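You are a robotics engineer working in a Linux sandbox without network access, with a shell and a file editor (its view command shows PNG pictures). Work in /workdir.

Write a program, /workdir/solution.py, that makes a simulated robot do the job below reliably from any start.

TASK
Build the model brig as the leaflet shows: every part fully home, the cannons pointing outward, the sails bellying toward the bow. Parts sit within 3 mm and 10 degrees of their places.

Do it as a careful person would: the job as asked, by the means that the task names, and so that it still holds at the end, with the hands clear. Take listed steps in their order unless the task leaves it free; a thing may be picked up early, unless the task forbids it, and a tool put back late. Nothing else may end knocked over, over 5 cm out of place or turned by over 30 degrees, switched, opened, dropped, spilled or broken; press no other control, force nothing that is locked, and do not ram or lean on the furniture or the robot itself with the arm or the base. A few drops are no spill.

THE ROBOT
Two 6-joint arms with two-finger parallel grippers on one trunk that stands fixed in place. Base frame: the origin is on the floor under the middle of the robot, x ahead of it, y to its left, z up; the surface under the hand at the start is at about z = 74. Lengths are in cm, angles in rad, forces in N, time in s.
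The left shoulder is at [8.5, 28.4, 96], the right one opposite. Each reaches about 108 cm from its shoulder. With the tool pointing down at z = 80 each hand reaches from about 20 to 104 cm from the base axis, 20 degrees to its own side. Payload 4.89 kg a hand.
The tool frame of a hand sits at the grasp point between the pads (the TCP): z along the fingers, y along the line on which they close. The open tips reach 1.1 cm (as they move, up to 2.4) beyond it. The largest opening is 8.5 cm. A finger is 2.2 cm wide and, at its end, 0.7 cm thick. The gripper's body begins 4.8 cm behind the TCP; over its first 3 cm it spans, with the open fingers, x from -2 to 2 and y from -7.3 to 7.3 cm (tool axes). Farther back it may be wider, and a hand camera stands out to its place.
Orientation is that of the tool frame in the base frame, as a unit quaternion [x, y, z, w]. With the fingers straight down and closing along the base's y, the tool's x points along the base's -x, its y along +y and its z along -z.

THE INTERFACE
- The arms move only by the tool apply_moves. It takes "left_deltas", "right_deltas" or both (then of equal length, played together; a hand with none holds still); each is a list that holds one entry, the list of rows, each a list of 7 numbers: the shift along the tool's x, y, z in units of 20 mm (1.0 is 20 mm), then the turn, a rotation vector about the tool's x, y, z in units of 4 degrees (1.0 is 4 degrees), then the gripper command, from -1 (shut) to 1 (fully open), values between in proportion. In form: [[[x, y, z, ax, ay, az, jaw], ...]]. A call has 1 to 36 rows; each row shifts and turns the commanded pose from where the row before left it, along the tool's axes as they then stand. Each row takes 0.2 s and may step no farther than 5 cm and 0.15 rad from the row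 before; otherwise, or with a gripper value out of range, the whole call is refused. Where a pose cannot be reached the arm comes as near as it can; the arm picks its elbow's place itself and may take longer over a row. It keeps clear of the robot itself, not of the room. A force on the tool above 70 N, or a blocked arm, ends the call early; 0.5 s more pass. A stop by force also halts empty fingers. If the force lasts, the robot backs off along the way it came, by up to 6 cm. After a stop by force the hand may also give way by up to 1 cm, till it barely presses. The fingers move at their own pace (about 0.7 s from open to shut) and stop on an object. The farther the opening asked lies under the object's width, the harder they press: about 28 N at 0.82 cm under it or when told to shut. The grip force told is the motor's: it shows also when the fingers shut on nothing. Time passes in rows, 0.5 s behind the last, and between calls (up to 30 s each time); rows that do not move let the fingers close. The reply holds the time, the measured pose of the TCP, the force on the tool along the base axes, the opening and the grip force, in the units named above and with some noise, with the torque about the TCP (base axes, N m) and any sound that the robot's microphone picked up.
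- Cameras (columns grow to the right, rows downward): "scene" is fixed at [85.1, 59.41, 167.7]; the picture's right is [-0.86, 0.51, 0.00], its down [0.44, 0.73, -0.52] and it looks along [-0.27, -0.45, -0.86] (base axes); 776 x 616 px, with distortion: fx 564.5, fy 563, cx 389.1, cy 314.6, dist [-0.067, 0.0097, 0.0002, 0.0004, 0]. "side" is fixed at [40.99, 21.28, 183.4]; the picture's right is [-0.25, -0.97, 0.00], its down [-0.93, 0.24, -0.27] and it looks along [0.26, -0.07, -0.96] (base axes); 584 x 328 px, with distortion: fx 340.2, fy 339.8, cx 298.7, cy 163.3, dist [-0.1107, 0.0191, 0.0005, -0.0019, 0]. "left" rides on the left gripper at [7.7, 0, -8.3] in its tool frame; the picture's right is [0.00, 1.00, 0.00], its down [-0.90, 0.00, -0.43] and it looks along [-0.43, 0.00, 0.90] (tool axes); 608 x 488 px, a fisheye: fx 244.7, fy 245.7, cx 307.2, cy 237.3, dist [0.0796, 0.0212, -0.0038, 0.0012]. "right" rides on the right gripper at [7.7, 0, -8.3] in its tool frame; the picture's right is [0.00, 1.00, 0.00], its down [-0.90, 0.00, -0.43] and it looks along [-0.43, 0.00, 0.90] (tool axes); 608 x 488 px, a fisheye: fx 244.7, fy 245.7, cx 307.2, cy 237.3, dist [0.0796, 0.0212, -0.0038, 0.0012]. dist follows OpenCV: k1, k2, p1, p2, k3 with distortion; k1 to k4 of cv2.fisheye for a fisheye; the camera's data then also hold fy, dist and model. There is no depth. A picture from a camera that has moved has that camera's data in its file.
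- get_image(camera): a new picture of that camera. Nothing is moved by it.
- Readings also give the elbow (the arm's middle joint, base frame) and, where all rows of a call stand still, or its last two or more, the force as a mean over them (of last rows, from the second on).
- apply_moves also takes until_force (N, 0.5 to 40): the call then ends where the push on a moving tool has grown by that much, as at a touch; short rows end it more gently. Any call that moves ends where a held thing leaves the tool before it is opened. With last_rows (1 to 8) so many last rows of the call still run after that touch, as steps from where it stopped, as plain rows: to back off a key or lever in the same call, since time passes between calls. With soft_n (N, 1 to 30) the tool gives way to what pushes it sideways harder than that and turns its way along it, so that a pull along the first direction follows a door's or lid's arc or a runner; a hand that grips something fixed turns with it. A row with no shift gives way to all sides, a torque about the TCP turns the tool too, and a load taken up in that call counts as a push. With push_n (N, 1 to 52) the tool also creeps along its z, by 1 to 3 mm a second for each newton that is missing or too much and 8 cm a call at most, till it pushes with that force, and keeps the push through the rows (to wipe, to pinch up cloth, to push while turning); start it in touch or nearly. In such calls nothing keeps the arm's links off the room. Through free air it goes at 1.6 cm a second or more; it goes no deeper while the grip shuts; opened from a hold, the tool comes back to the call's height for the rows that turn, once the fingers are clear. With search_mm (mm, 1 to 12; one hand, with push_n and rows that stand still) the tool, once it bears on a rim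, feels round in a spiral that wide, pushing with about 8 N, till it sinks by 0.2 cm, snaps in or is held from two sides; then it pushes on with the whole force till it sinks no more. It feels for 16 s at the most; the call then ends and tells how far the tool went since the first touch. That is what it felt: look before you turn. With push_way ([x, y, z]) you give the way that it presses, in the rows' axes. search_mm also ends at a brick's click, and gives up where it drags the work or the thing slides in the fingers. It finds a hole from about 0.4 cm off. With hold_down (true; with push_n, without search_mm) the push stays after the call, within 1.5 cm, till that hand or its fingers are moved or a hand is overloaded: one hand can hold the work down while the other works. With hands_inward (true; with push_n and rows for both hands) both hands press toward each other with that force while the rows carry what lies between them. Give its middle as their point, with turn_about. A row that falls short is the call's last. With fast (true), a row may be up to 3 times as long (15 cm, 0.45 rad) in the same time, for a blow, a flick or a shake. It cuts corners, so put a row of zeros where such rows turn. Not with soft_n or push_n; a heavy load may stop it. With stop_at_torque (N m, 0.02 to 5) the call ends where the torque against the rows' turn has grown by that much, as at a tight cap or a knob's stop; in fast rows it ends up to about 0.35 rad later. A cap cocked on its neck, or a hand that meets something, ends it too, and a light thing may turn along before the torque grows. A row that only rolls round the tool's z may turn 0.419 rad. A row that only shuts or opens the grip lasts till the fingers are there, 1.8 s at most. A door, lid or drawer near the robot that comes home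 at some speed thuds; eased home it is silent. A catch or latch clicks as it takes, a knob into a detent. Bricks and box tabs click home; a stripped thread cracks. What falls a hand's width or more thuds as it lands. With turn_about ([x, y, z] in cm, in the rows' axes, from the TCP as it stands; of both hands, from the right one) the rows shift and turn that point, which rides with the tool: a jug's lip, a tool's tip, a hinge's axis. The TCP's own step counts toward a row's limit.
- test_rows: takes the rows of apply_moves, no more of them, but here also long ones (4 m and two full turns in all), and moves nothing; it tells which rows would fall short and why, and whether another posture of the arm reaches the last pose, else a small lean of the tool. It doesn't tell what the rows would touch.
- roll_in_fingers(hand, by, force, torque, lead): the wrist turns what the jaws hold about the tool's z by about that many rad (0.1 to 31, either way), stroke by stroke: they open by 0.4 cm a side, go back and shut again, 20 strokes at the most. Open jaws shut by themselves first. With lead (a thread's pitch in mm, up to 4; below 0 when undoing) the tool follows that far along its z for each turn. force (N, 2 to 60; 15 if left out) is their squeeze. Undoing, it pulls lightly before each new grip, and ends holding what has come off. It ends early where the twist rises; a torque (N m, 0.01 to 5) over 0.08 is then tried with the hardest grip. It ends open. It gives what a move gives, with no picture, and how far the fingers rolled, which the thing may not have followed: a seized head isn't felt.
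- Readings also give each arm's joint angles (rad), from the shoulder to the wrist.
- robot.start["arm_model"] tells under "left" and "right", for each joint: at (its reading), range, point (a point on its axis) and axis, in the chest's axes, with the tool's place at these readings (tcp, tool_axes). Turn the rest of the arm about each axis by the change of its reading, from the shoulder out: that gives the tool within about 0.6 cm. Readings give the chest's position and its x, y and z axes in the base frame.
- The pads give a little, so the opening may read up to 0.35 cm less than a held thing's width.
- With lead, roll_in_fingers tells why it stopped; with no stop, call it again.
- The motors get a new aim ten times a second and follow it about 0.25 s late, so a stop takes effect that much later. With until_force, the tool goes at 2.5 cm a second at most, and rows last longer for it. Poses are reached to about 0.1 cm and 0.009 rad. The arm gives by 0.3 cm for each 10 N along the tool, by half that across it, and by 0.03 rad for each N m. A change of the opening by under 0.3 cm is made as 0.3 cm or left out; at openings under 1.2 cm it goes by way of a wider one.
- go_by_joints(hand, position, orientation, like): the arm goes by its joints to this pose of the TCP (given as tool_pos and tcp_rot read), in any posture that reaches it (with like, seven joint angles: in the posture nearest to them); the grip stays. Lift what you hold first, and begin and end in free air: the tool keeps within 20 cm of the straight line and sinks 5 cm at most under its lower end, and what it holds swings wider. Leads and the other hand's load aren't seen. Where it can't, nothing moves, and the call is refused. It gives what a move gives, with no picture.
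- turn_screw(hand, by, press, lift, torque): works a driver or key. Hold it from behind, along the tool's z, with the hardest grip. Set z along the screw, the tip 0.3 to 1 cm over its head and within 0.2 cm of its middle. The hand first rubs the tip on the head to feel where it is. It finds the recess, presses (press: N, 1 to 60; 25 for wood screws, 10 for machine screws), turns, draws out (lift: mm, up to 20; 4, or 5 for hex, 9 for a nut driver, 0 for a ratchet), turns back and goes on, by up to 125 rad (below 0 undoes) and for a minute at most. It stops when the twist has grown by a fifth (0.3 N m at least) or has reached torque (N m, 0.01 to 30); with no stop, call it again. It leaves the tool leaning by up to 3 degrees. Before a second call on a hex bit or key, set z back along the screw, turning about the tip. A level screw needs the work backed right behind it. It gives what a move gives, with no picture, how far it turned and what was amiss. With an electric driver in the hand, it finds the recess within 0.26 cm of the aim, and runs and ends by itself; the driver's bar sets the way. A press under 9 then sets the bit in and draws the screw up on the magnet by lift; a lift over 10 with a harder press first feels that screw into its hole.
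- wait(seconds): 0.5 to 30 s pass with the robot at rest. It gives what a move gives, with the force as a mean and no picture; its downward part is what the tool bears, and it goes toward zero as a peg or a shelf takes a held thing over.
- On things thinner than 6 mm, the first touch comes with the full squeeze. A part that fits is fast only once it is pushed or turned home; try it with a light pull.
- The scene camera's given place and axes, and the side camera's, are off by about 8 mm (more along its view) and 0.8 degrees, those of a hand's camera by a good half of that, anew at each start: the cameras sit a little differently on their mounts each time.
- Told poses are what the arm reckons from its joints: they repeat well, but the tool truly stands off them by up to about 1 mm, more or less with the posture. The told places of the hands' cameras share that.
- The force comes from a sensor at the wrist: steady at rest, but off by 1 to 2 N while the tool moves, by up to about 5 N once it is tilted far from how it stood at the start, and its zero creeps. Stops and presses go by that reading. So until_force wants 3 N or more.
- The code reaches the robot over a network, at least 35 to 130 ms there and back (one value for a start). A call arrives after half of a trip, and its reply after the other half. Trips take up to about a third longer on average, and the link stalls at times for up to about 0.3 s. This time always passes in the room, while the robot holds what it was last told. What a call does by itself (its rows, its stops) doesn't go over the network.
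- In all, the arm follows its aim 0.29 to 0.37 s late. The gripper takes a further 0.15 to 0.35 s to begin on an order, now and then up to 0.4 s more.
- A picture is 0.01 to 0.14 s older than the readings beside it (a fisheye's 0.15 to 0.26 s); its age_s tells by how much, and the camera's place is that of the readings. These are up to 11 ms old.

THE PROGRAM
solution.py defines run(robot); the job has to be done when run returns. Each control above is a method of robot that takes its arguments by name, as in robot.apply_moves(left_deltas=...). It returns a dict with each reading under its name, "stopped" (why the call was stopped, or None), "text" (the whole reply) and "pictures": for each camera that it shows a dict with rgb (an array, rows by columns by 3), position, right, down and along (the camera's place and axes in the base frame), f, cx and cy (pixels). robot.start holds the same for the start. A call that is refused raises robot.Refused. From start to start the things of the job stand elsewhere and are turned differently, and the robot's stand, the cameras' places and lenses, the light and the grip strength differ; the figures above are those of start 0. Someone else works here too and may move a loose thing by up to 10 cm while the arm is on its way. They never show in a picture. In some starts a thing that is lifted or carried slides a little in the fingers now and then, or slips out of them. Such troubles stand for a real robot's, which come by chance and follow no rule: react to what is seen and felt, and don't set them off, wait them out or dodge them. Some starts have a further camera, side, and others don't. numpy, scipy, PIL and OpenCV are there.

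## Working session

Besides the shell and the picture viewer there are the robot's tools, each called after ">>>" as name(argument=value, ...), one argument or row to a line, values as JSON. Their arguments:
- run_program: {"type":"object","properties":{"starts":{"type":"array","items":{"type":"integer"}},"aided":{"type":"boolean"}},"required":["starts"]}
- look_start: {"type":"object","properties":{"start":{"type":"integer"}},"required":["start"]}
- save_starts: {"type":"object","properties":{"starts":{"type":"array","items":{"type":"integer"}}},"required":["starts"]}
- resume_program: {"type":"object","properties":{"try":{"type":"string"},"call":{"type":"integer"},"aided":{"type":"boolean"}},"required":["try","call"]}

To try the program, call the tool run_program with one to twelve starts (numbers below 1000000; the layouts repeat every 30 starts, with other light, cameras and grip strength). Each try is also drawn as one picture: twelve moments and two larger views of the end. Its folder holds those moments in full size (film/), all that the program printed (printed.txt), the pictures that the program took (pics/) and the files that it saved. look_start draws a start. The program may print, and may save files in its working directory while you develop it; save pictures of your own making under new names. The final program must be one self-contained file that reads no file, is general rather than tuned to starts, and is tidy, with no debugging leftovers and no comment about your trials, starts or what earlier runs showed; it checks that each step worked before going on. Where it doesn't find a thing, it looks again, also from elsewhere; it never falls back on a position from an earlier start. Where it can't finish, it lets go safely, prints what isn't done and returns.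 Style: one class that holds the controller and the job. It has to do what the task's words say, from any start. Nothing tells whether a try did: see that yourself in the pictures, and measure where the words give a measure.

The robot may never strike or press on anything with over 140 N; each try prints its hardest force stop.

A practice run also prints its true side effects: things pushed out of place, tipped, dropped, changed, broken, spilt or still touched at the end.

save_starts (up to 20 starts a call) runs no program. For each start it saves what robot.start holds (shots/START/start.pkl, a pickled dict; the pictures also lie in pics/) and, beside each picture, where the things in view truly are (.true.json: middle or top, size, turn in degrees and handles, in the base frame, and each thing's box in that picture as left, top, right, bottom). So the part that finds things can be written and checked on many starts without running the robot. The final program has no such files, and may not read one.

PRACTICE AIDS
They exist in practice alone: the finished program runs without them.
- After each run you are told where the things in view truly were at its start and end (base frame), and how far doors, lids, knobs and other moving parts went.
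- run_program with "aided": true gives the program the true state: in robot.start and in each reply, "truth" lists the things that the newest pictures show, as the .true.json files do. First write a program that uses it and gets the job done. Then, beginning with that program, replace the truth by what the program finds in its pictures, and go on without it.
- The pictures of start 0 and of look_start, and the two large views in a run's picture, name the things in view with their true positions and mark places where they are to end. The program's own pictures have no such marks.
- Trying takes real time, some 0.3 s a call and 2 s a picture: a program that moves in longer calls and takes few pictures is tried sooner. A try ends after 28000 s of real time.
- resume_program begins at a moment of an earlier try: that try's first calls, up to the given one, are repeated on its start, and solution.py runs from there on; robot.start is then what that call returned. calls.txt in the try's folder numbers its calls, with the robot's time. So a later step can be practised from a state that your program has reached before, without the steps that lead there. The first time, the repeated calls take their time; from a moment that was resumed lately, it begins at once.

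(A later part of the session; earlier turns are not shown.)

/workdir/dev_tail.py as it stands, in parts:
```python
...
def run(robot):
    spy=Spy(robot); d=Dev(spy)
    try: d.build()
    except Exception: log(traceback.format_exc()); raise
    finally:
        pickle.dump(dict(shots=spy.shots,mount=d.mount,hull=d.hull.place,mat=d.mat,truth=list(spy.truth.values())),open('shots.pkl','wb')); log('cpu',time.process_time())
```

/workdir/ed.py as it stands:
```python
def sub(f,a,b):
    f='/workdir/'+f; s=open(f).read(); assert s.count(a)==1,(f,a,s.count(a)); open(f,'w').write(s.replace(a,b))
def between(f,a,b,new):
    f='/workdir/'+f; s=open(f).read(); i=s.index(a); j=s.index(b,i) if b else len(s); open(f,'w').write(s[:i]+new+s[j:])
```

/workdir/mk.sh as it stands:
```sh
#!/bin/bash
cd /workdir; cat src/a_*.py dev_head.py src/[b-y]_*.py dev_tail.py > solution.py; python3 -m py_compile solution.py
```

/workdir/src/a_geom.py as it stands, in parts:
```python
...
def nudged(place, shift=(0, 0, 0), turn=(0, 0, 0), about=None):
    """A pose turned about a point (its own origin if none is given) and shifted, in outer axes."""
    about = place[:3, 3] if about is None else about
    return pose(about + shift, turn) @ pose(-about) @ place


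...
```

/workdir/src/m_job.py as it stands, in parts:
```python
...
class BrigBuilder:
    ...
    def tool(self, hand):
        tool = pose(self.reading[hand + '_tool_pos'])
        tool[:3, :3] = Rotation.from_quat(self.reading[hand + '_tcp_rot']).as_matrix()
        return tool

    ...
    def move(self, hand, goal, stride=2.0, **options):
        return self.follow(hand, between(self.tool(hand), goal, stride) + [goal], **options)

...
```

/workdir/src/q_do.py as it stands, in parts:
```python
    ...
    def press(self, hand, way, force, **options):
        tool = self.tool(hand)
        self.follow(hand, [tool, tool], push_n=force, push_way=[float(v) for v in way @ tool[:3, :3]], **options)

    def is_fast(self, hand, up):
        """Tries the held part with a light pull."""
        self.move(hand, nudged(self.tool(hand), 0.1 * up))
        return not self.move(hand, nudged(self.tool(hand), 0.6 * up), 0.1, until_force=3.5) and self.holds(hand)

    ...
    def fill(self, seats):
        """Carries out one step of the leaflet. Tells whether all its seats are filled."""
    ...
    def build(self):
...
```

```bash
cd /workdir; python3 sumlog.py -v 017_start33 | cut -c1-330;  n=$(grep -n "===== helm" runs/017_start46/log.txt | head -1 | cut -d: -f1); sed -n "$((n+11)),$((n+36))p" runs/017_start46/log.txt | cut -c1-150
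```

```text
## 017_start33
 hull 0.79 calibrated 0.893 calibrated 0.862 SWEEP EXAMINE F:cannon [56.34 25.82 74.02] up 1.00 sc 16 sh 0.52 UNSURE
t96 cannon S l c0.6 w1.6: A0.48 L0.41[0.04 -0.01 0.] R256/0.84 t-0.00 p22:-0.02/-0.02 LOOSE t-0.01 p33:-0.02/-0.02 LOOSE t-0.02 p45:-0.03/-0.03 LOOSE r-0.15 H4.1
t144 cannon S l c0.7 w1.6: A0.46 L0.35[0.01 -0.04 0.] R189/0.87 t-0.01 p22:-0.01/-0.01 LOOSE t-0.01 p33:-0.01/-0.02 LOOSE t-0.01 p45:-0.02/-0.02 LOOSE r-0.22 H4.2
t189 cannon S l c0.7 w1.6: A0.38 L0.50[-0.03 -0.03 0.] R274/0.89 t-0.00 p22:-0.01/-0.01 LOOSE t-0.01 p33:-0.01/-0.01 LOOSE t-0.01 p45:-0.01/-0.01 LOOSE r-0.15 H4.0
t233 cannon R l c2.8 w4.1: A0.51 SET_DOWN L0.57[-0.05 0.05 -0.] EXAMINE F:cannon [62.49 15.15 74.84] up 1.00 sc 22 sh 0.47 sure
t266 cannon S l c1.3 w1.6: A0.51 L0.50[-0.08 -0.01 0.] R135/0.78 t0.01 p22:-0.02/-0.01 LOOSE t-0.02 p33:-0.03/-0.03 LOOSE t-0.03 p45:-0.05/-0.04 LOOSE r-0.08 H2.8
t313 boat R l c2.8 w5.9: A0.64 SET_DOWN L0.63[-0.06 0.01 -0.01] EXAMINE F:boat [63.98 15.09 74.82] up 1.00 sc 38 sh 0.64 sure
t351 boat S l c0.2 w2.2: A0.66 L0.58[-0.01 -0.04 -0.01] R119/0.83 t-0.01 p22:-0.12/-0.12 LOOSE t-0.12 p33:-0.41/-0.42 LOOSE t-0.42 p45:-0.72/-0.72 LOOSE r-0.72 H4.0 EXAMINE F:deck house [59.32 3.19 74.81] up 1.00 sc 97 sh 0.57 UNSURE
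t402 deck house S l c0.4 w4.2: A0.58 L0.62[-0.01 -0.04 0.01] R63/0.76 t-0.04 p22:-0.04/-0.05 LOOSE t-0.05 p33:-0.06/-0.08 LOOSE t-0.08 p45:-0.08/-0.08 LOOSE r-0.60 H5.1
t450 helm S l c0.4 w1.8: A0.53 L0.46[0.02 -0.02 -0.] R37/0.80 t-0.01 p22:-0.02/-0.02 LOOSE t-0.02 p33:-0.02/-0.02 LOOSE t-0.02 p45:-0.02/-0.03 LOOSE r-0.52 H2.8
t493 mast S r c0.5 w0.8: A0.58 L0.56[-0.06 0.02 0.] R59/0.88 t-0.08 p22:-0.08/-0.08 LOOSE t-0.08 p33:-0.09/-0.08 LOOSE t-0.08 p45:-0.09/-0.08 LOOSE r-0.28 H2.9
t545 mast S r c1.3 w0.8: A0.61 L0.56[-0.05 0.09 -0.03] R47/0.87 t1.95 s-0.04 p22:-0.04/-0.04 LOOSE t-0.04 p33:-0.04/-0.04 LOOSE t-0.05 p45:-0.05/-0.04 LOOSE r-0.06 H2.6
t596 wide sail S l c0.7 w1.64: A0.52 L0.48[-0.01 -0.03 0.01] S0.47 t0.01 p22:-0.02/-0.03 LOOSE t-0.03 p33:-0.06/-0.04 LOOSE t-0.03 p45:-0.05/-0.03 LOOSE r-0.64 H1.4
t649 wide sail S l c0.8 w1.64: A0.54 L0.32[-0.03 -0. 0.] S0.43 t-0.04 p22:-0.07/-0.06 LOOSE t-0.03 p33:-0.06/-0.05 LOOSE t-0.04 p45:-0.08/-0.07 LOOSE r-0.64 H1.3 EXAMINE F:topmast [74.34 -32.91 74.78] up 1.00 sc 41 sh 0.55 UNSURE
t702 topmast S l c0.3 w0.6: A0.51 L0.51[0.01 -0. 0.] S0.44 t-0.07 p22:-0.12/-0.09 LOOSE t-0.08 p33:-0.15/-0.13 LOOSE t-0.10 STOP[418]stopped in row 2 (left hand): the force on the tool passed its limit at 70 N (th p45:-0.15/0.41 LOOSE r-0.26 H3.9
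t750 topmast S r c0.5 w0.6: A0.64 L0.66[-0.03 0.04 -0.01] S0.60 t-0.07 p22:-0.12/-0.09 LOOSE t-0.08 p33:-0.11/-0.10 LOOSE t-0.07 p45:-0.13/-0.11 LOOSE r-0.23 H4.4
t799 narrow sail S l c0.7 w1.44: A0.56 L0.36>0.44[-0.02 0. -0.03] turn [-0.01 -3.67 0.04] S0.56 t0.01 p22:-0.02/-0.04 LOOSE t-0.04 p33:-0.04/-0.04 LOOSE t-0.04 p45:-0.04/-0.04 LOOSE r-0.66 H1.0
t849 narrow sail S l c1.7 w1.44: A0.55 L0.65[-0.03 0. 0.] S0.61 t-0.09 p22:-0.14/-0.14 LOOSE t-0.14 p33:-0.67/-0.66 LOOSE t-0.66 p45:-0.71/-0.72 LOOSE r-1.75 H1.3 EXAMINE F:pennant [67.44 -31.25 74.78] up 1.00 sc 15 sh 0.45 UNSURE
t904 pennant S l c0.4 w1.4: A0.44 L0.39[0. -0.06 0.] S0.53 t-0.00 p22:-0.09/-0.04 LOOSE t-0.01 p33:-0.11/-0.06 LOOSE t-0.03 p45:-0.13/-0.07 LOOSE r-0.51 H0.9
t952 pennant S r c1.1 w1.4: A0.67 L0.63[-0.04 0. 0.] S0.57 t-0.06 p22:-0.18/-0.10 LOOSE t-0.06 p33:-0.19/-0.14 LOOSE t-0.13 p45:-0.65/-0.65 LOOSE r-0.66 H2.0
INSPECT H3.5 H3.9 H2.8 H3.7 H3.5 H5.4 H2.7 H1.9 H1.7 H2.6 H2.6 H4.5 H4.7 H2.6 H2.4 H2.3 H3.2
end t 1021 cpu 39.734
refit_load 0 shift [ 0.05 -0.03  0.  ] turn [-0.16 -0.03 -0.19]
rims 102 0.841 [-0.04 -0.01 -0.    0.    0.   -0.  ]
  [228] t=393 l 4  [80.04 23.45 86.32] F [0.2, 0.5, 0.3] w 1.8 
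  [229] t=396 l 12 {'until_force': 6} [80.06 23.42 85.47] F [-0.5, 0.4, 1.6] w 1.8 stopped in row 11 (left hand): the force on the tool changed by as 
touch 0.006
  [230] t=397 l 2 {'push_n': 22} [80.06 23.41 85.46] F [-5.3, 1.0, 19.9] w 1.8 
  [231] t=398 l 2  [80.08 23.4  85.46] F [-5.0, 1.0, 19.3] w 1.8 
  [232] t=400 l 8 {'until_force': 3.5} [80.1  23.4  85.46] F [-1.6, 0.6, 7.1] w 1.8 
pushed 22 -0.004 pulled -0.004 False
  [233] t=402 l 5 {'until_force': 6} [80.11 23.4  85.46] F [-0.6, 0.0, 2.3] w 1.8 stopped in row 5 (left hand): the force on the tool changed by as mu
touch -0.004
  [234] t=403 l 2 {'push_n': 33} [80.1  23.4  85.46] F [-6.2, 1.0, 24.7] w 1.8 
  [235] t=404 l 2  [80.14 23.39 85.46] F [-5.9, 1.5, 21.7] w 1.8 
  [236] t=406 l 8 {'until_force': 3.5} [80.15 23.39 85.47] F [-2.9, 0.8, 10.2] w 1.8 
pushed 33 -0.004 pulled 0.006 False
  [237] t=408 l 6 {'until_force': 6} [80.15 23.39 85.47] F [-0.8, 0.4, 2.0] w 1.8 stopped in row 5 (left hand): the force on the tool changed by as mu
touch 0.006
  [238] t=409 l 2 {'push_n': 45} [80.14 23.39 85.46] F [-6.3, 1.4, 24.4] w 1.8 
  [239] t=410 l 2  [80.15 23.39 85.46] F [-5.7, 1.7, 21.9] w 1.8 
  [240] t=412 l 8 {'until_force': 3.5} [80.16 23.38 85.46] F [-2.7, 1.1, 10.8] w 1.8 
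pushed 45 -0.004 pulled -0.004 False
  [241] t=413 l 2 {'push_n': 45} [80.27 23.4  84.76] F [-3.4, 1.6, 21.2] w 1.8 
repushed -0.704
  [242] t=415 l 1  [80.29 23.38 84.75] F [-0.2, 0.0, 0.3] w 2.32 
  [243] t=417 l 6  [80.1  23.42 89.75] F [0.1, 0.1, 0.0] w 2.32 
  [244] picture 50 left
```

```bash
cd /workdir && python3 - <<'EOF'
from ed import *
sub('src/q_do.py','''        """Tries the held part with a light pull."""
        self.move(hand, nudged(self.tool(hand), 0.1 * up))
''','''        """Eases the push off and tries the held part with a light pull."""
        self.press(hand, -up, 1)
''')
sub('dev_tail.py',"    try: d.build()\n","    if 'STEPS' in globals(): d.steps=[d.steps[i] for i in STEPS]; d.inspect=lambda:0; d.missing=lambda m=d.missing: m()\n    try: d.build()\n")
EOF
cat > dev_head.py <<'EOF'
SKIP=['cannon','deck house','helm']
EOF
python3 - <<'EOF'
from ed import *
sub('dev_tail.py',"    if 'STEPS' in globals(): d.steps=[d.steps[i] for i in STEPS]; d.inspect=lambda:0; d.missing=lambda m=d.missing: m()\n","""    if 'SKIP' in globals():
        d.inspect=lambda:0; fill=d.fill
        d.fill=lambda seats: seats[0].kind.name in SKIP or fill(seats[:1] if 'ONE' in globals() else seats)
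""")
EOF
cat > dev_head.py <<'EOF'
SKIP=['helm']; ONE=1
EOF
./mk.sh
```

```text
(no output)
```

>>> run_program(
  starts=[31,32],
  aided=true,
)

```text
start 31: the program ran to its end; ended at 502 s after 278 calls; force stops 0; side effects: none; picture: runs/018_start31/film.png
truly, at the start (base frame, cm): ship cannon middle [44.0, 24.7, 76.1], turned 111.0 degrees; ship cannon middle [43.8, -4.4, 76.1], turned -17.0 degrees; ship cannon middle [56.1, 13.7, 76.1], turned 97.0 degrees; ship cannon middle [55.4, 7.8, 76.1], turned -178.0 degrees; deck house middle [53.7, -3.6, 76.7], turned -61.0 degrees; ship boat middle [51.5, 6.5, 76.0], turned -84.0 degrees; ship helm middle [54.5, -10.7, 76.8], turned -110.0 degrees; thick mast middle [71.0, -22.0, 80.9], turned -90.0 degrees; wide sail middle [68.0, 46.2, 78.9], turned -90.0 degrees; topmast middle [46.7, -27.6, 79.5], turned 122.0 degrees; narrow sail middle [52.0, 46.2, 79.1], turned -90.0 degrees; pennant middle [66.9, -20.4, 76.8], turned 126.0 degrees; thick mast middle [71.0, -29.0, 80.9], turned -90.0 degrees; wide sail middle [68.0, 38.7, 78.9], turned -90.0 degrees; topmast middle [60.0, -33.7, 79.5], turned 150.0 degrees; narrow sail middle [52.0, 38.7, 79.1], turned -90.0 degrees
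truly, at the end (base frame, cm): ship cannon middle [68.7, 6.0, 82.9], turned 91.0 degrees; ship cannon middle [43.8, -4.4, 76.1], turned -17.0 degrees; ship cannon middle [56.1, 13.7, 76.1], turned 97.0 degrees; ship cannon middle [55.4, 7.8, 76.1], turned -178.0 degrees; deck house middle [65.0, 23.3, 83.5], turned 90.0 degrees; ship boat middle [65.0, 10.3, 82.8], turned -90.0 degrees; ship helm middle [54.5, -10.7, 76.8], turned -110.0 degrees; thick mast middle [71.0, -22.0, 80.9], turned -90.0 degrees; wide sail middle [68.0, 46.2, 78.9], turned -90.0 degrees; topmast middle [65.1, 1.4, 95.5], turned 90.0 degrees; narrow sail middle [52.0, 46.2, 79.1], turned -90.0 degrees; pennant middle [66.9, -20.4, 76.8], turned 126.0 degrees; thick mast middle [65.0, 1.5, 86.1], turned -90.0 degrees; wide sail middle [65.1, 0.6, 88.0], turned -90.0 degrees; topmast middle [60.0, -33.7, 79.5], turned 150.0 degrees; narrow sail middle [65.1, 0.5, 96.4], turned -90.0 degrees
Not fitted: cannon, cannon, cannon, helm, mast, wide sail, topmast, narrow sail, pennant

start 32: the program ran to its end; ended at 510 s after 301 calls; force stops 0; side effects: none; picture: runs/018_start32/film.png
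truly, at the start (base frame, cm): ship cannon middle [64.2, 36.5, 76.1], turned -153.0 degrees; ship cannon middle [49.1, 19.0, 76.1], turned 118.0 degrees; ship cannon middle [55.6, 6.4, 76.1], turned 118.0 degrees; ship cannon middle [58.2, 0.7, 76.1], turned -144.0 degrees; deck house middle [50.4, -25.1, 76.7], turned -126.0 degrees; ship boat middle [57.1, -10.8, 76.0], turned 87.0 degrees; ship helm middle [53.7, -17.0, 76.8], turned 130.0 degrees; thick mast middle [76.0, -37.0, 80.9], turned -90.0 degrees; wide sail middle [73.0, 31.2, 78.9], turned -90.0 degrees; topmast middle [81.4, -44.9, 79.5], turned 157.0 degrees; narrow sail middle [57.0, 31.2, 79.1], turned -90.0 degrees; pennant middle [53.2, -44.8, 76.8], turned -177.0 degrees; thick mast middle [76.0, -44.0, 80.9], turned -90.0 degrees; wide sail middle [73.0, 23.7, 78.9], turned -90.0 degrees; topmast middle [80.0, -31.0, 79.5], turned 75.0 degrees; narrow sail middle [57.0, 23.7, 79.1], turned -90.0 degrees
truly, at the end (base frame, cm): ship cannon middle [64.2, 36.5, 76.1], turned -153.0 degrees; ship cannon middle [49.1, 19.0, 76.1], turned 118.0 degrees; ship cannon middle [55.8, 6.5, 76.1], turned 118.0 degrees; ship cannon middle [73.7, -8.9, 82.9], turned 90.0 degrees; deck house middle [70.0, 8.3, 83.5], turned -90.0 degrees; ship boat middle [70.1, -4.7, 82.8], turned 90.0 degrees; ship helm middle [53.7, -17.0, 76.8], turned 130.0 degrees; thick mast middle [70.1, -13.5, 86.1], turned -90.0 degrees; wide sail middle [73.0, 31.2, 78.9], turned -90.0 degrees; topmast middle [81.4, -44.9, 79.5], turned 157.0 degrees; narrow sail middle [57.0, 31.2, 79.1], turned -90.0 degrees; pennant middle [53.2, -44.7, 76.8], turned -177.0 degrees; thick mast middle [76.0, -44.0, 80.9], turned -90.0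 degrees; wide sail middle [70.0, -14.4, 88.0], turned -90.0 degrees; topmast middle [70.1, -13.5, 95.5], turned 90.0 degrees; narrow sail middle [70.1, -14.4, 96.4], turned -90.0 degrees
Not fitted: cannon, cannon, cannon, helm, mast, wide sail, topmast, narrow sail, pennant
```

```bash
cd /workdir; python3 sumlog.py -v 018_start31 018_start32 | cut -c1-330;  n=$(grep -n "===== mast" runs/018_start31/log.txt | head -1 | cut -d: -f1); sed -n "$((n+13)),$((n+30))p" runs/018_start31/log.txt | cut -c1-150
```

```text
## 018_start31
 hull 0.869 calibrated 0.914 calibrated 0.909 SWEEP EXAMINE F:cannon [43.99 -3.69 74.81] up 1.00 sc 22 sh 0.45 UNSURE EXAMINE F:cannon [43.32 24.33 74.85] up 1.00 sc 25 sh 0.56 UNSURE
t98 cannon S l c0.6 w1.6: A0.60 L0.55[0.06 -0.01 0.] R338/0.92 t0.05 p22:0.04/0.58 LOOSE t0.04 p33:0.03/0.55 LOOSE t0.06 p45:0.06/0.59 LOOSE r0.02 H4.4
t150 boat S l c0.1 w2.2: A0.80 L0.73[0.02 -0.03 -0.] R207/0.94 t0.52 s0.01 p22:-0.14/-0.14 r-0.28 H3.9
t187 deck house S l c0.4 w4.2: A0.68 L0.58[-0.02 -0.02 -0.] R126/0.92 t-0.01 p22:-0.05/0.43 LOOSE t-0.06 p33:-0.07/0.39 LOOSE t-0.06 p45:-0.13/0.36 LOOSE r-0.14 H5.8
t231 mast S r c0.1 w0.8: A0.59 L0.59[-0.07 -0.02 -0.] R157/0.91 t1.80 s-0.19 p22:-0.19/0.39 LOOSE t-0.17 p33:-0.17/0.32 LOOSE t-0.20 p45:-0.20/0.34 LOOSE r-0.17 H2.2
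t281 wide sail S l c0.6 w1.64: A0.68 L0.51[-0.09 -0.02 0.] S0.55 t-0.08 p22:-0.11/0.36 LOOSE t-0.11 p33:-0.14/0.40 LOOSE t-0.09 p45:-0.16/0.31 LOOSE r-0.15 H1.5 EXAMINE F:topmast [60.03 -33.69 74.83] up 1.00 sc 35 sh 0.67 UNSURE
t341 topmast S r c0.1 w0.6: A0.55 L0.62[-0.08 -0.05 -0.01] S0.65 t-0.14 p22:-0.17/0.29 LOOSE t-0.14 p33:-0.21/0.30 LOOSE t-0.16 p45:-0.20/0.25 LOOSE r-0.19 H4.1
t394 narrow sail S l c0.6 w1.44: A0.62 L0.59[-0.07 -0.01 0.] S0.72 t-0.16 p22:-0.17/0.32 LOOSE t-0.17 p33:-0.18/0.33 LOOSE t-0.18 p45:-0.18/0.34 LOOSE r-0.17 H1.0
t446 pennant S r c0.3 w1.4: A0.56 L0.56[-0.05 -0.06 -0.] S0.69 t-0.05 p22:-0.14/0.44 LOOSE t-0.04 p33:-0.15/0.39 LOOSE t-0.04 p45:-0.15/0.37 LOOSE r-0.14 H3.4
end t 502 cpu 20.261
## 018_start32
 hull 0.906 calibrated 0.915 calibrated 0.92 SWEEP EXAMINE F:cannon [48.4 18.61 74.81] up 1.00 sc 25 sh 0.52 UNSURE EXAMINE F:cannon [64.59 35.81 74.82] up 1.00 sc 23 sh 0.58 UNSURE
t97 cannon S r c0.6 w1.6: A0.65 STOP[66]stopped in row 5 (right hand): the held thing left the tool; the commanded pose  RESCAN F:cannon [55.02 6.1 74.8] up 1.00 sc 20 sh 0.58 sure FAILED cannon
t120 cannon S r c0.7 w1.6: A0.70 L0.57[-0.02 -0.03 -0.] R346/0.95 t-0.00 p22:-0.00/0.55 LOOSE t-0.00 p33:-0.01/0.51 LOOSE t-0.00 p45:-0.01/0.53 LOOSE r-0.01 H4.7
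t166 boat S r c0.1 w2.2: A0.84 L0.65[-0.03 0. -0.01] R134/0.92 t-0.00 p22:-0.05/0.53 LOOSE t-0.05 p33:-0.33/0.28 LOOSE t-0.31 p45:-0.58/0.04 LOOSE r-0.63 H4.4 EXAMINE F:deck house [50.41 -25.08 74.75] up 1.00 sc 99 sh 0.73 UNSURE
t217 deck house S r c0.4 w4.2: A0.64 L0.68[-0.02 -0.02 0.01] R126/0.93 t-0.05 p22:-0.07/0.49 LOOSE t-0.06 p33:-0.07/0.43 LOOSE t-0.07 p45:-0.09/0.40 LOOSE r-0.09 H5.7
t262 mast S r c0.1 w0.8: A0.66 L0.57[0.02 -0.03 -0.01] R107/0.91 t1.87 s-0.09 p22:-0.10/0.47 LOOSE t-0.10 p33:-0.10/0.38 LOOSE t-0.12 p45:-0.12/0.40 LOOSE r-0.11 H2.8
t305 wide sail S l c0.8 w1.64: A0.72 L0.63[-0.06 -0.03 -0.] S0.55 t-0.06 p22:-0.08/0.42 LOOSE t-0.04 p33:-0.07/0.37 LOOSE t-0.04 p45:-0.07/0.35 LOOSE r-0.07 H2.3 EXAMINE F:topmast [80.05 -30.96 74.83] up 1.00 sc 40 sh 0.63 UNSURE EXAMINE F:topmast [81.54 -44.93 74.8] up 1.00 sc 32 sh 0.69 UNSURE
t367 topmast S r c0.1 w0.6: A0.49 L0.61[-0.02 -0.05 0.] S0.66 t-0.04 p22:-0.09/0.48 LOOSE t-0.04 p33:-0.11/0.44 LOOSE t-0.04 p45:-0.11/0.43 LOOSE r-0.07 H4.7
t414 narrow sail S r c0.7 w1.44: A0.68 L0.55[0.02 -0.06 -0.] S0.69 t-0.08 p22:-0.08/0.42 LOOSE t-0.06 p33:-0.12/0.40 LOOSE t-0.11 p45:-0.10/0.42 LOOSE r-0.11 H2.2
t460 pennant S r c0.3 w1.4: A0.57 L0.52[0. -0.01 0.] S0.72 t-0.05 p22:-0.16/0.34 LOOSE t-0.06 p33:-0.19/0.33 LOOSE t-0.08 p45:-0.21/0.28 LOOSE r-0.16 H2.0
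end t 510 cpu 21.01
rims 157 0.912 [-0.07 -0.06  0.    0.    0.   -0.01]
  [143] t=252 r 4  [64.93  1.5  94.28] F [-0.3, 0.0, 0.2] w 0.81 
  [144] t=254 r 5  [65.    1.45 94.28] F [-0.2, 0.1, 0.1] w 0.81 
  [145] t=256 r 16 {'until_force': 6} [65.    1.46 93.58] F [-0.2, 1.1, 1.1] w 0.81 stopped in row 7 (right hand): the force on the tool changed by as
touch 1.801
  [146] t=259 r 2 {'push_n': 12, 'search_mm': 3} [65.07  1.48 91.59] F [-0.4, 0.4, 1.3] w 0.81 stopped in row 2 (right hand): it sank and bears again,
searched -0.189
  [147] t=260 r 2 {'push_n': 22} [65.07  1.49 91.59] F [-3.5, -1.7, 20.1] w 0.81 
  [148] t=261 r 2 {'push_n': 1} [65.08  1.49 91.59] F [-0.7, 0.0, 2.8] w 0.81 
  [149] t=263 r 8 {'until_force': 3.5} [65.06  1.49 92.17] F [0.0, 0.8, -0.3] w 0.81 
pushed 22 -0.189 pulled 0.391 False
  [150] t=265 r 6 {'until_force': 6} [65.09  1.48 91.61] F [0.2, 0.3, 0.7] w 0.81 stopped in row 6 (right hand): the force on the tool changed by as m
touch -0.169
  [151] t=266 r 2 {'push_n': 33} [65.09  1.49 91.61] F [-3.7, -2.2, 24.2] w 0.81 
  [152] t=267 r 2 {'push_n': 1} [65.11  1.5  91.61] F [0.1, 0.4, 2.8] w 0.81 
  [153] t=270 r 8 {'until_force': 3.5} [65.1   1.51 92.1 ] F [-0.5, 1.0, -0.5] w 0.81 
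pushed 33 -0.169 pulled 0.321 False
  [154] t=272 r 6 {'until_force': 6} [65.1   1.5  91.58] F [-0.4, 0.5, 0.8] w 0.81 stopped in row 6 (right hand): the force on the tool changed by as 
```

```bash
cd /workdir && cat dev_head.py && cat mk.sh && wc -l src/* && cat src/q_do.py
```

```text
SKIP=['helm']; ONE=1
#!/bin/bash
cd /workdir; cat src/a_*.py dev_head.py src/[b-y]_*.py dev_tail.py > solution.py; python3 -m py_compile solution.py
   77 src/a_geom.py
  138 src/b_shape.py
  148 src/c_kit.py
  113 src/d_arm.py
   59 src/e_view.py
  111 src/f_edges.py
   97 src/g_bench.py
  251 src/h_parts.py
  189 src/m_job.py
  164 src/n_survey.py
  110 src/p_plan.py
  238 src/q_do.py
 1695 total
    # ---- handling a part

    def approach(self, plan):
        """Goes to just above a part. Tells whether it and its neighbours still lie as they did."""
        thing, was = plan.thing, plan.thing.place
        if not self.travel(plan.hand, was @ plan.tool @ pose(-6 * Z), plan.opening):
            return False
        view = self.snap(plan.hand)
        gone = self.forget_gone([view])
        if gone:
            self.rescan(gone[0])
            return False
        others = self.solids(thing)
        place, share = fit_part(thing, [view], others)
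        if share > 0.25 and not thing.upright:
            place = fit_part(thing, [view] + thing.views, others)[0]
        self.note('approach', share, inverse(was) @ place)
        thing.sure = share > 0.25 and norm(place[:3, 3] - was[:3, 3]) < 0.8 and angle_between(place, was) < 12
        if thing.sure:
            self.relocate(thing, place)
        return thing.sure

    def grasp(self, plan):
        """Takes up a part from just above it. Tells whether it is in the hand."""
        thing, hand = plan.thing, plan.hand
        tool, thing.sure = thing.place @ plan.tool, False
        self.move(hand, tool @ pose(-2.5 * Z))
        if self.move(hand, tool, 0.5, until_force=8) and norm(self.tool(hand)[:3, 3] - tool[:3, 3]) < 0.4:
            self.set_jaw(hand, 0)
            if abs(self.width(hand) - plan.width + 0.1) < 0.4:
                grip, meant = inverse(self.tool(hand)) @ thing.place, inverse(plan.tool)
                grip = swing(grip[:3, :3] @ meant[1, :3], Y) @ pose(-tip_of(plan.width) * Z) @ grip
                thing.grip = pose((0, meant[1, 3] - grip[1, 3], tip_of(plan.width))) @ grip
                thing.width, self.load[hand] = self.width(hand), thing
                self.remove(thing)
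                self.move(hand, nudged(self.tool(hand), (thing.kind.depth + 0.8 if thing.rest.stand else 2) * Z), 0.6)
                return True
            self.set_jaw(hand, plan.opening)
        self.move(hand, self.tool(hand) @ pose(-6 * Z))
        return False

    def holds(self, hand):
        """Whether the hand's load is still between its fingers as it was."""
        return abs(self.width(hand) - self.load[hand].width) < 0.25

    def is_empty(self, hand):
        """Whether the fingers shut on nothing."""
        self.set_jaw(hand, 0)
        return self.width(hand) < 0.15

    def refit_load(self, hand, view):
        """Fits the held part to the hand's picture; it may have slid or tipped in the fingers."""
        thing, tool, fits = self.load[hand], self.tool(hand), []
        pads = carry(tool, 1.5 * Z)
        for slip in itertools.product((0, -0.25, 0.25), (0, 0.3, 0.6), (0, -4, 4, -8, 8)):
            aside, down, tip = slip
            guess = nudged(tool @ thing.grip, aside * tool[:3, 0] - down * Z, np.radians(tip) * tool[:3, 1], pads)
            stiffness = springs((0.1, 0.04, 0.1 if down else 0.02), (0.4, 2 if tip else 1, 1), tool)
            place, share = fit_edges(thing.shape, guess, [view], stiffness, about=pads)
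            fits.append(Record(place=place, merit=share - 0.07 * any(slip) - 0.04 * np.count_nonzero(slip)))
        thing.grip = inverse(tool) @ max(fits, key=lambda fit: fit.merit).place
        self.note('load', fits[0].merit, max(fit.merit for fit in fits))

    def sight_seat(self, seat, view, hand):
        """Where this hand's picture shows a seat, by the deck or by the mast under it; None if it does not."""
        load, hull = self.load[hand], self.hull.place
        others = self.solids(self.hull, *[other.part for other in seat.under]) + [(load.shape, self.tool(hand) @ load.grip)]
        if not seat.under:
            return self.seat_place(seat) if self.sight_deck(view, self.seat_place(seat)[:3, 3], others) else None
        rig = make_shape([(carry(other.offset, corners), paint)
                          for other in seat.under for corners, paint in other.kind.shape.pieces], 0.3)
        fits = []
        for shift in 0.2 * np.array([0 * X, X, -X, Y, -Y]):
            place, share = fit_edges(rig, nudged(hull, shift), [view], springs((0.2, 0.2, 0.02), [0.02] * 3), others,
                                     reaches=(5, 3, 2, 1.5))
            fits.append(Record(place=place, merit=share - 0.3 * norm(shift)))
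        best = max(fits, key=lambda fit: fit.merit)
        self.note('support', best.merit, (best.place - hull)[:2, 3])
        return best.place @ seat.offset if best.merit > 0.3 else None

    def settle_at(self, hand, goal, up):
        """Comes down on a pose exactly; small steps stick, so a miss is made good from higher up."""
        self.move(hand, goal, 0.5)
        for _ in range(2):
            miss = goal[:3, 3] - self.tool(hand)[:3, 3]
            if norm(miss - (miss @ up) * up) < 0.04 and angle_between(self.tool(hand), goal) < 0.4:
                break
            above = nudged(goal, up)
            self.follow(hand, [above, above] + between(above, goal, 0.5) + [goal])

    def press(self, hand, way, force, **options):
        tool = self.tool(hand)
        self.follow(hand, [tool, tool], push_n=force, push_way=[float(v) for v in way @ tool[:3, :3]], **options)

    def is_fast(self, hand, up):
        """Eases the push off and tries the held part with a light pull."""
        self.press(hand, -up, 1)
        return not self.move(hand, nudged(self.tool(hand), 0.6 * up), 0.1, until_force=3.5) and self.holds(hand)

    def push_home(self, hand, place, search):
        """Lowers the held part into a seat and pushes, ever harder, till it is fast. Tells whether it is."""
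        thing, up = self.load[hand], place[:3, 2]

        def gap():
            return (inverse(place) @ self.tool(hand) @ thing.grip)[2, 3]

        for force in (22, 33, 45):
            self.move(hand, nudged(self.tool(hand), -(gap() + 0.5) * up), 0.1 + thing.kind.depth / 20, until_force=6)
            self.note('touch', gap())
            if gap() > 0.2 and self.holds(hand):
                self.press(hand, -up, 12, search_mm=search)
                self.note('searched', gap())
            if gap() > 0.22 + thing.kind.depth / 4 or not self.holds(hand):
                return False
            self.press(hand, -up, force)
            left = gap()
            fast = self.is_fast(hand, up)
            self.note('pushed', force, left, 'pulled', gap(), fast)
            if fast or force == 45:
                self.press(hand, -up, force)
                self.note('repushed', gap())
                return True
        return False

    def insert(self, plan):
        """Sets the held part into its seat; each new try looks from higher up and feels wider. Tells whether it is home."""
        thing, hand, depth = plan.thing, plan.hand, plan.seat.kind.depth

        def tool_at(place, height):
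            return place @ pose(height * Z) @ plan.variant @ inverse(thing.grip)

        for attempt, search in enumerate((3, 5, 5, 7)):
            if not self.travel(hand, tool_at(self.seat_place(plan.seat), depth + 1.6 + attempt)) or not self.holds(hand):
                break
            view = self.snap(hand)
            self.refit_load(hand, view)
            place = self.sight_seat(plan.seat, view, hand)
            if place is None and attempt == 0:
                self.refind_ship(hand)
                continue
            place = self.seat_place(plan.seat) if place is None else place
            self.settle_at(hand, tool_at(place, depth + 0.4), place[:3, 2])
            if self.push_home(hand, place, search):
                return True
            self.move(hand, nudged(self.tool(hand), (tool_at(place, depth + 1.6) - self.tool(hand))[2, 3] * Z), 0.5)
            if not self.holds(hand):
                break
        return False

    def release(self, hand, place, opening):
        """Lets the held part go, where it stands at this place, and draws the hand away."""
        thing, self.load[hand] = self.load[hand], None
        thing.place = place
        self.add(thing)
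        self.set_jaw(hand, opening)
        self.move(hand, self.tool(hand) @ pose(-6 * Z), 1.5)

    def set_down(self, hand, place, opening):
        """Lays the held part down at a place, by touch."""
        thing = self.load[hand]
        height = 1.5 + thing.kind.depth * bool(thing.rest.stand)
        if self.travel(hand, nudged(place, height * Z) @ inverse(thing.grip)) and self.holds(hand):
            self.refit_load(hand, self.snap(hand))
            self.move(hand, nudged(place, height * Z) @ inverse(thing.grip))
        if not self.is_empty(hand):
            corners = carry(self.tool(hand) @ thing.grip, thing.shape.corners)
            self.move(hand, nudged(self.tool(hand), (TABLE_TOP - 0.5 - corners[:, 2].min()) * Z), 0.2, until_force=4)
            self.release(hand, self.tool(hand) @ thing.grip, max(opening, self.width(hand) + 0.5))

    def shows(self, thing, views):
        """Whether a fitted part's colours and edges show in these pictures or, failing that, in closer ones."""
        def bear_out(views):
            share = fit_edges(thing.shape, thing.place, views, springs([0.08] * 3, (1, 1, 2)), self.solids(thing))[1]
            self.note('shows', thing.kind.name, share, likeness(thing, views, self.solids()) + 5 * (share - 0.25))
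            return likeness(thing, views, self.solids()) + 5 * (share - 0.25) > 0

        return bear_out(views) or bear_out(self.look_round(carry(thing.place, thing.shape.middle), 20, 25))

    def carry_out(self, plan):
        """Takes a part to its seat, or to where it is laid down on the way. Tells whether that worked."""
        thing, hand = plan.thing, plan.hand
        if not self.approach(plan) or not self.grasp(plan):
            return False
        if plan.seat and self.insert(plan):
            self.release(hand, self.seat_place(plan.seat), plan.release)
            if self.shows(thing, [self.snap(hand)]):
                thing.loose, plan.seat.part = False, thing
            else:
                self.remove(thing)
            return not thing.loose
        if not self.is_empty(hand):
            self.set_down(hand, *((thing.place, plan.opening) if plan.seat else (plan.goal, plan.release)))
        if self.load[hand]:
            self.load[hand], lost = None, self.tool(hand)[:3, 3]
            self.set_jaw(hand, 4)
            self.rescan(lost)
        return not plan.seat

    # ---- the build

    def fill(self, seats):
        """Carries out one step of the leaflet. Tells whether all its seats are filled."""
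        kind = seats[0].kind
        for _ in range(7 + 3 * len(seats)):
            free = [seat for seat in seats if seat.part is None]
            if not free:
                break
            for _ in range(2):
                self.search(kind)
                for thing in self.loose(kind):
                    if not thing.sure:
                        self.examine(thing)
            plan = self.next_move(free)
            if not plan:
                break
            tried = plan.hand, plan.thing.place @ plan.tool
            kind.failed = [] if self.carry_out(plan) else kind.failed + [tried]
        return all(seat.part for seat in seats)

    def inspect(self):
        """Looks the finished ship over; a seat whose part does not show counts as empty."""
        views = self.look_round(carry(self.hull.place, 8 * Z), 30, 30)
        for seat in self.seats:
            if not self.shows(seat.part, views):
                seat.part = None

    def build(self):
        try:
            if self.survey() and all(map(self.fill, self.steps)):
                self.inspect()
        except self.robot.Refused as refusal:
            print('The robot refused a move:', refusal)
        for hand in HANDS:
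            if self.load[hand]:
                self.set_down(hand, self.load[hand].place, 0)
            self.park(hand)
        undone = [seat.kind.name for seat in self.seats if seat.part is None]
        print('Not fitted: ' + ', '.join(undone) if undone else 'The brig is built.')
```

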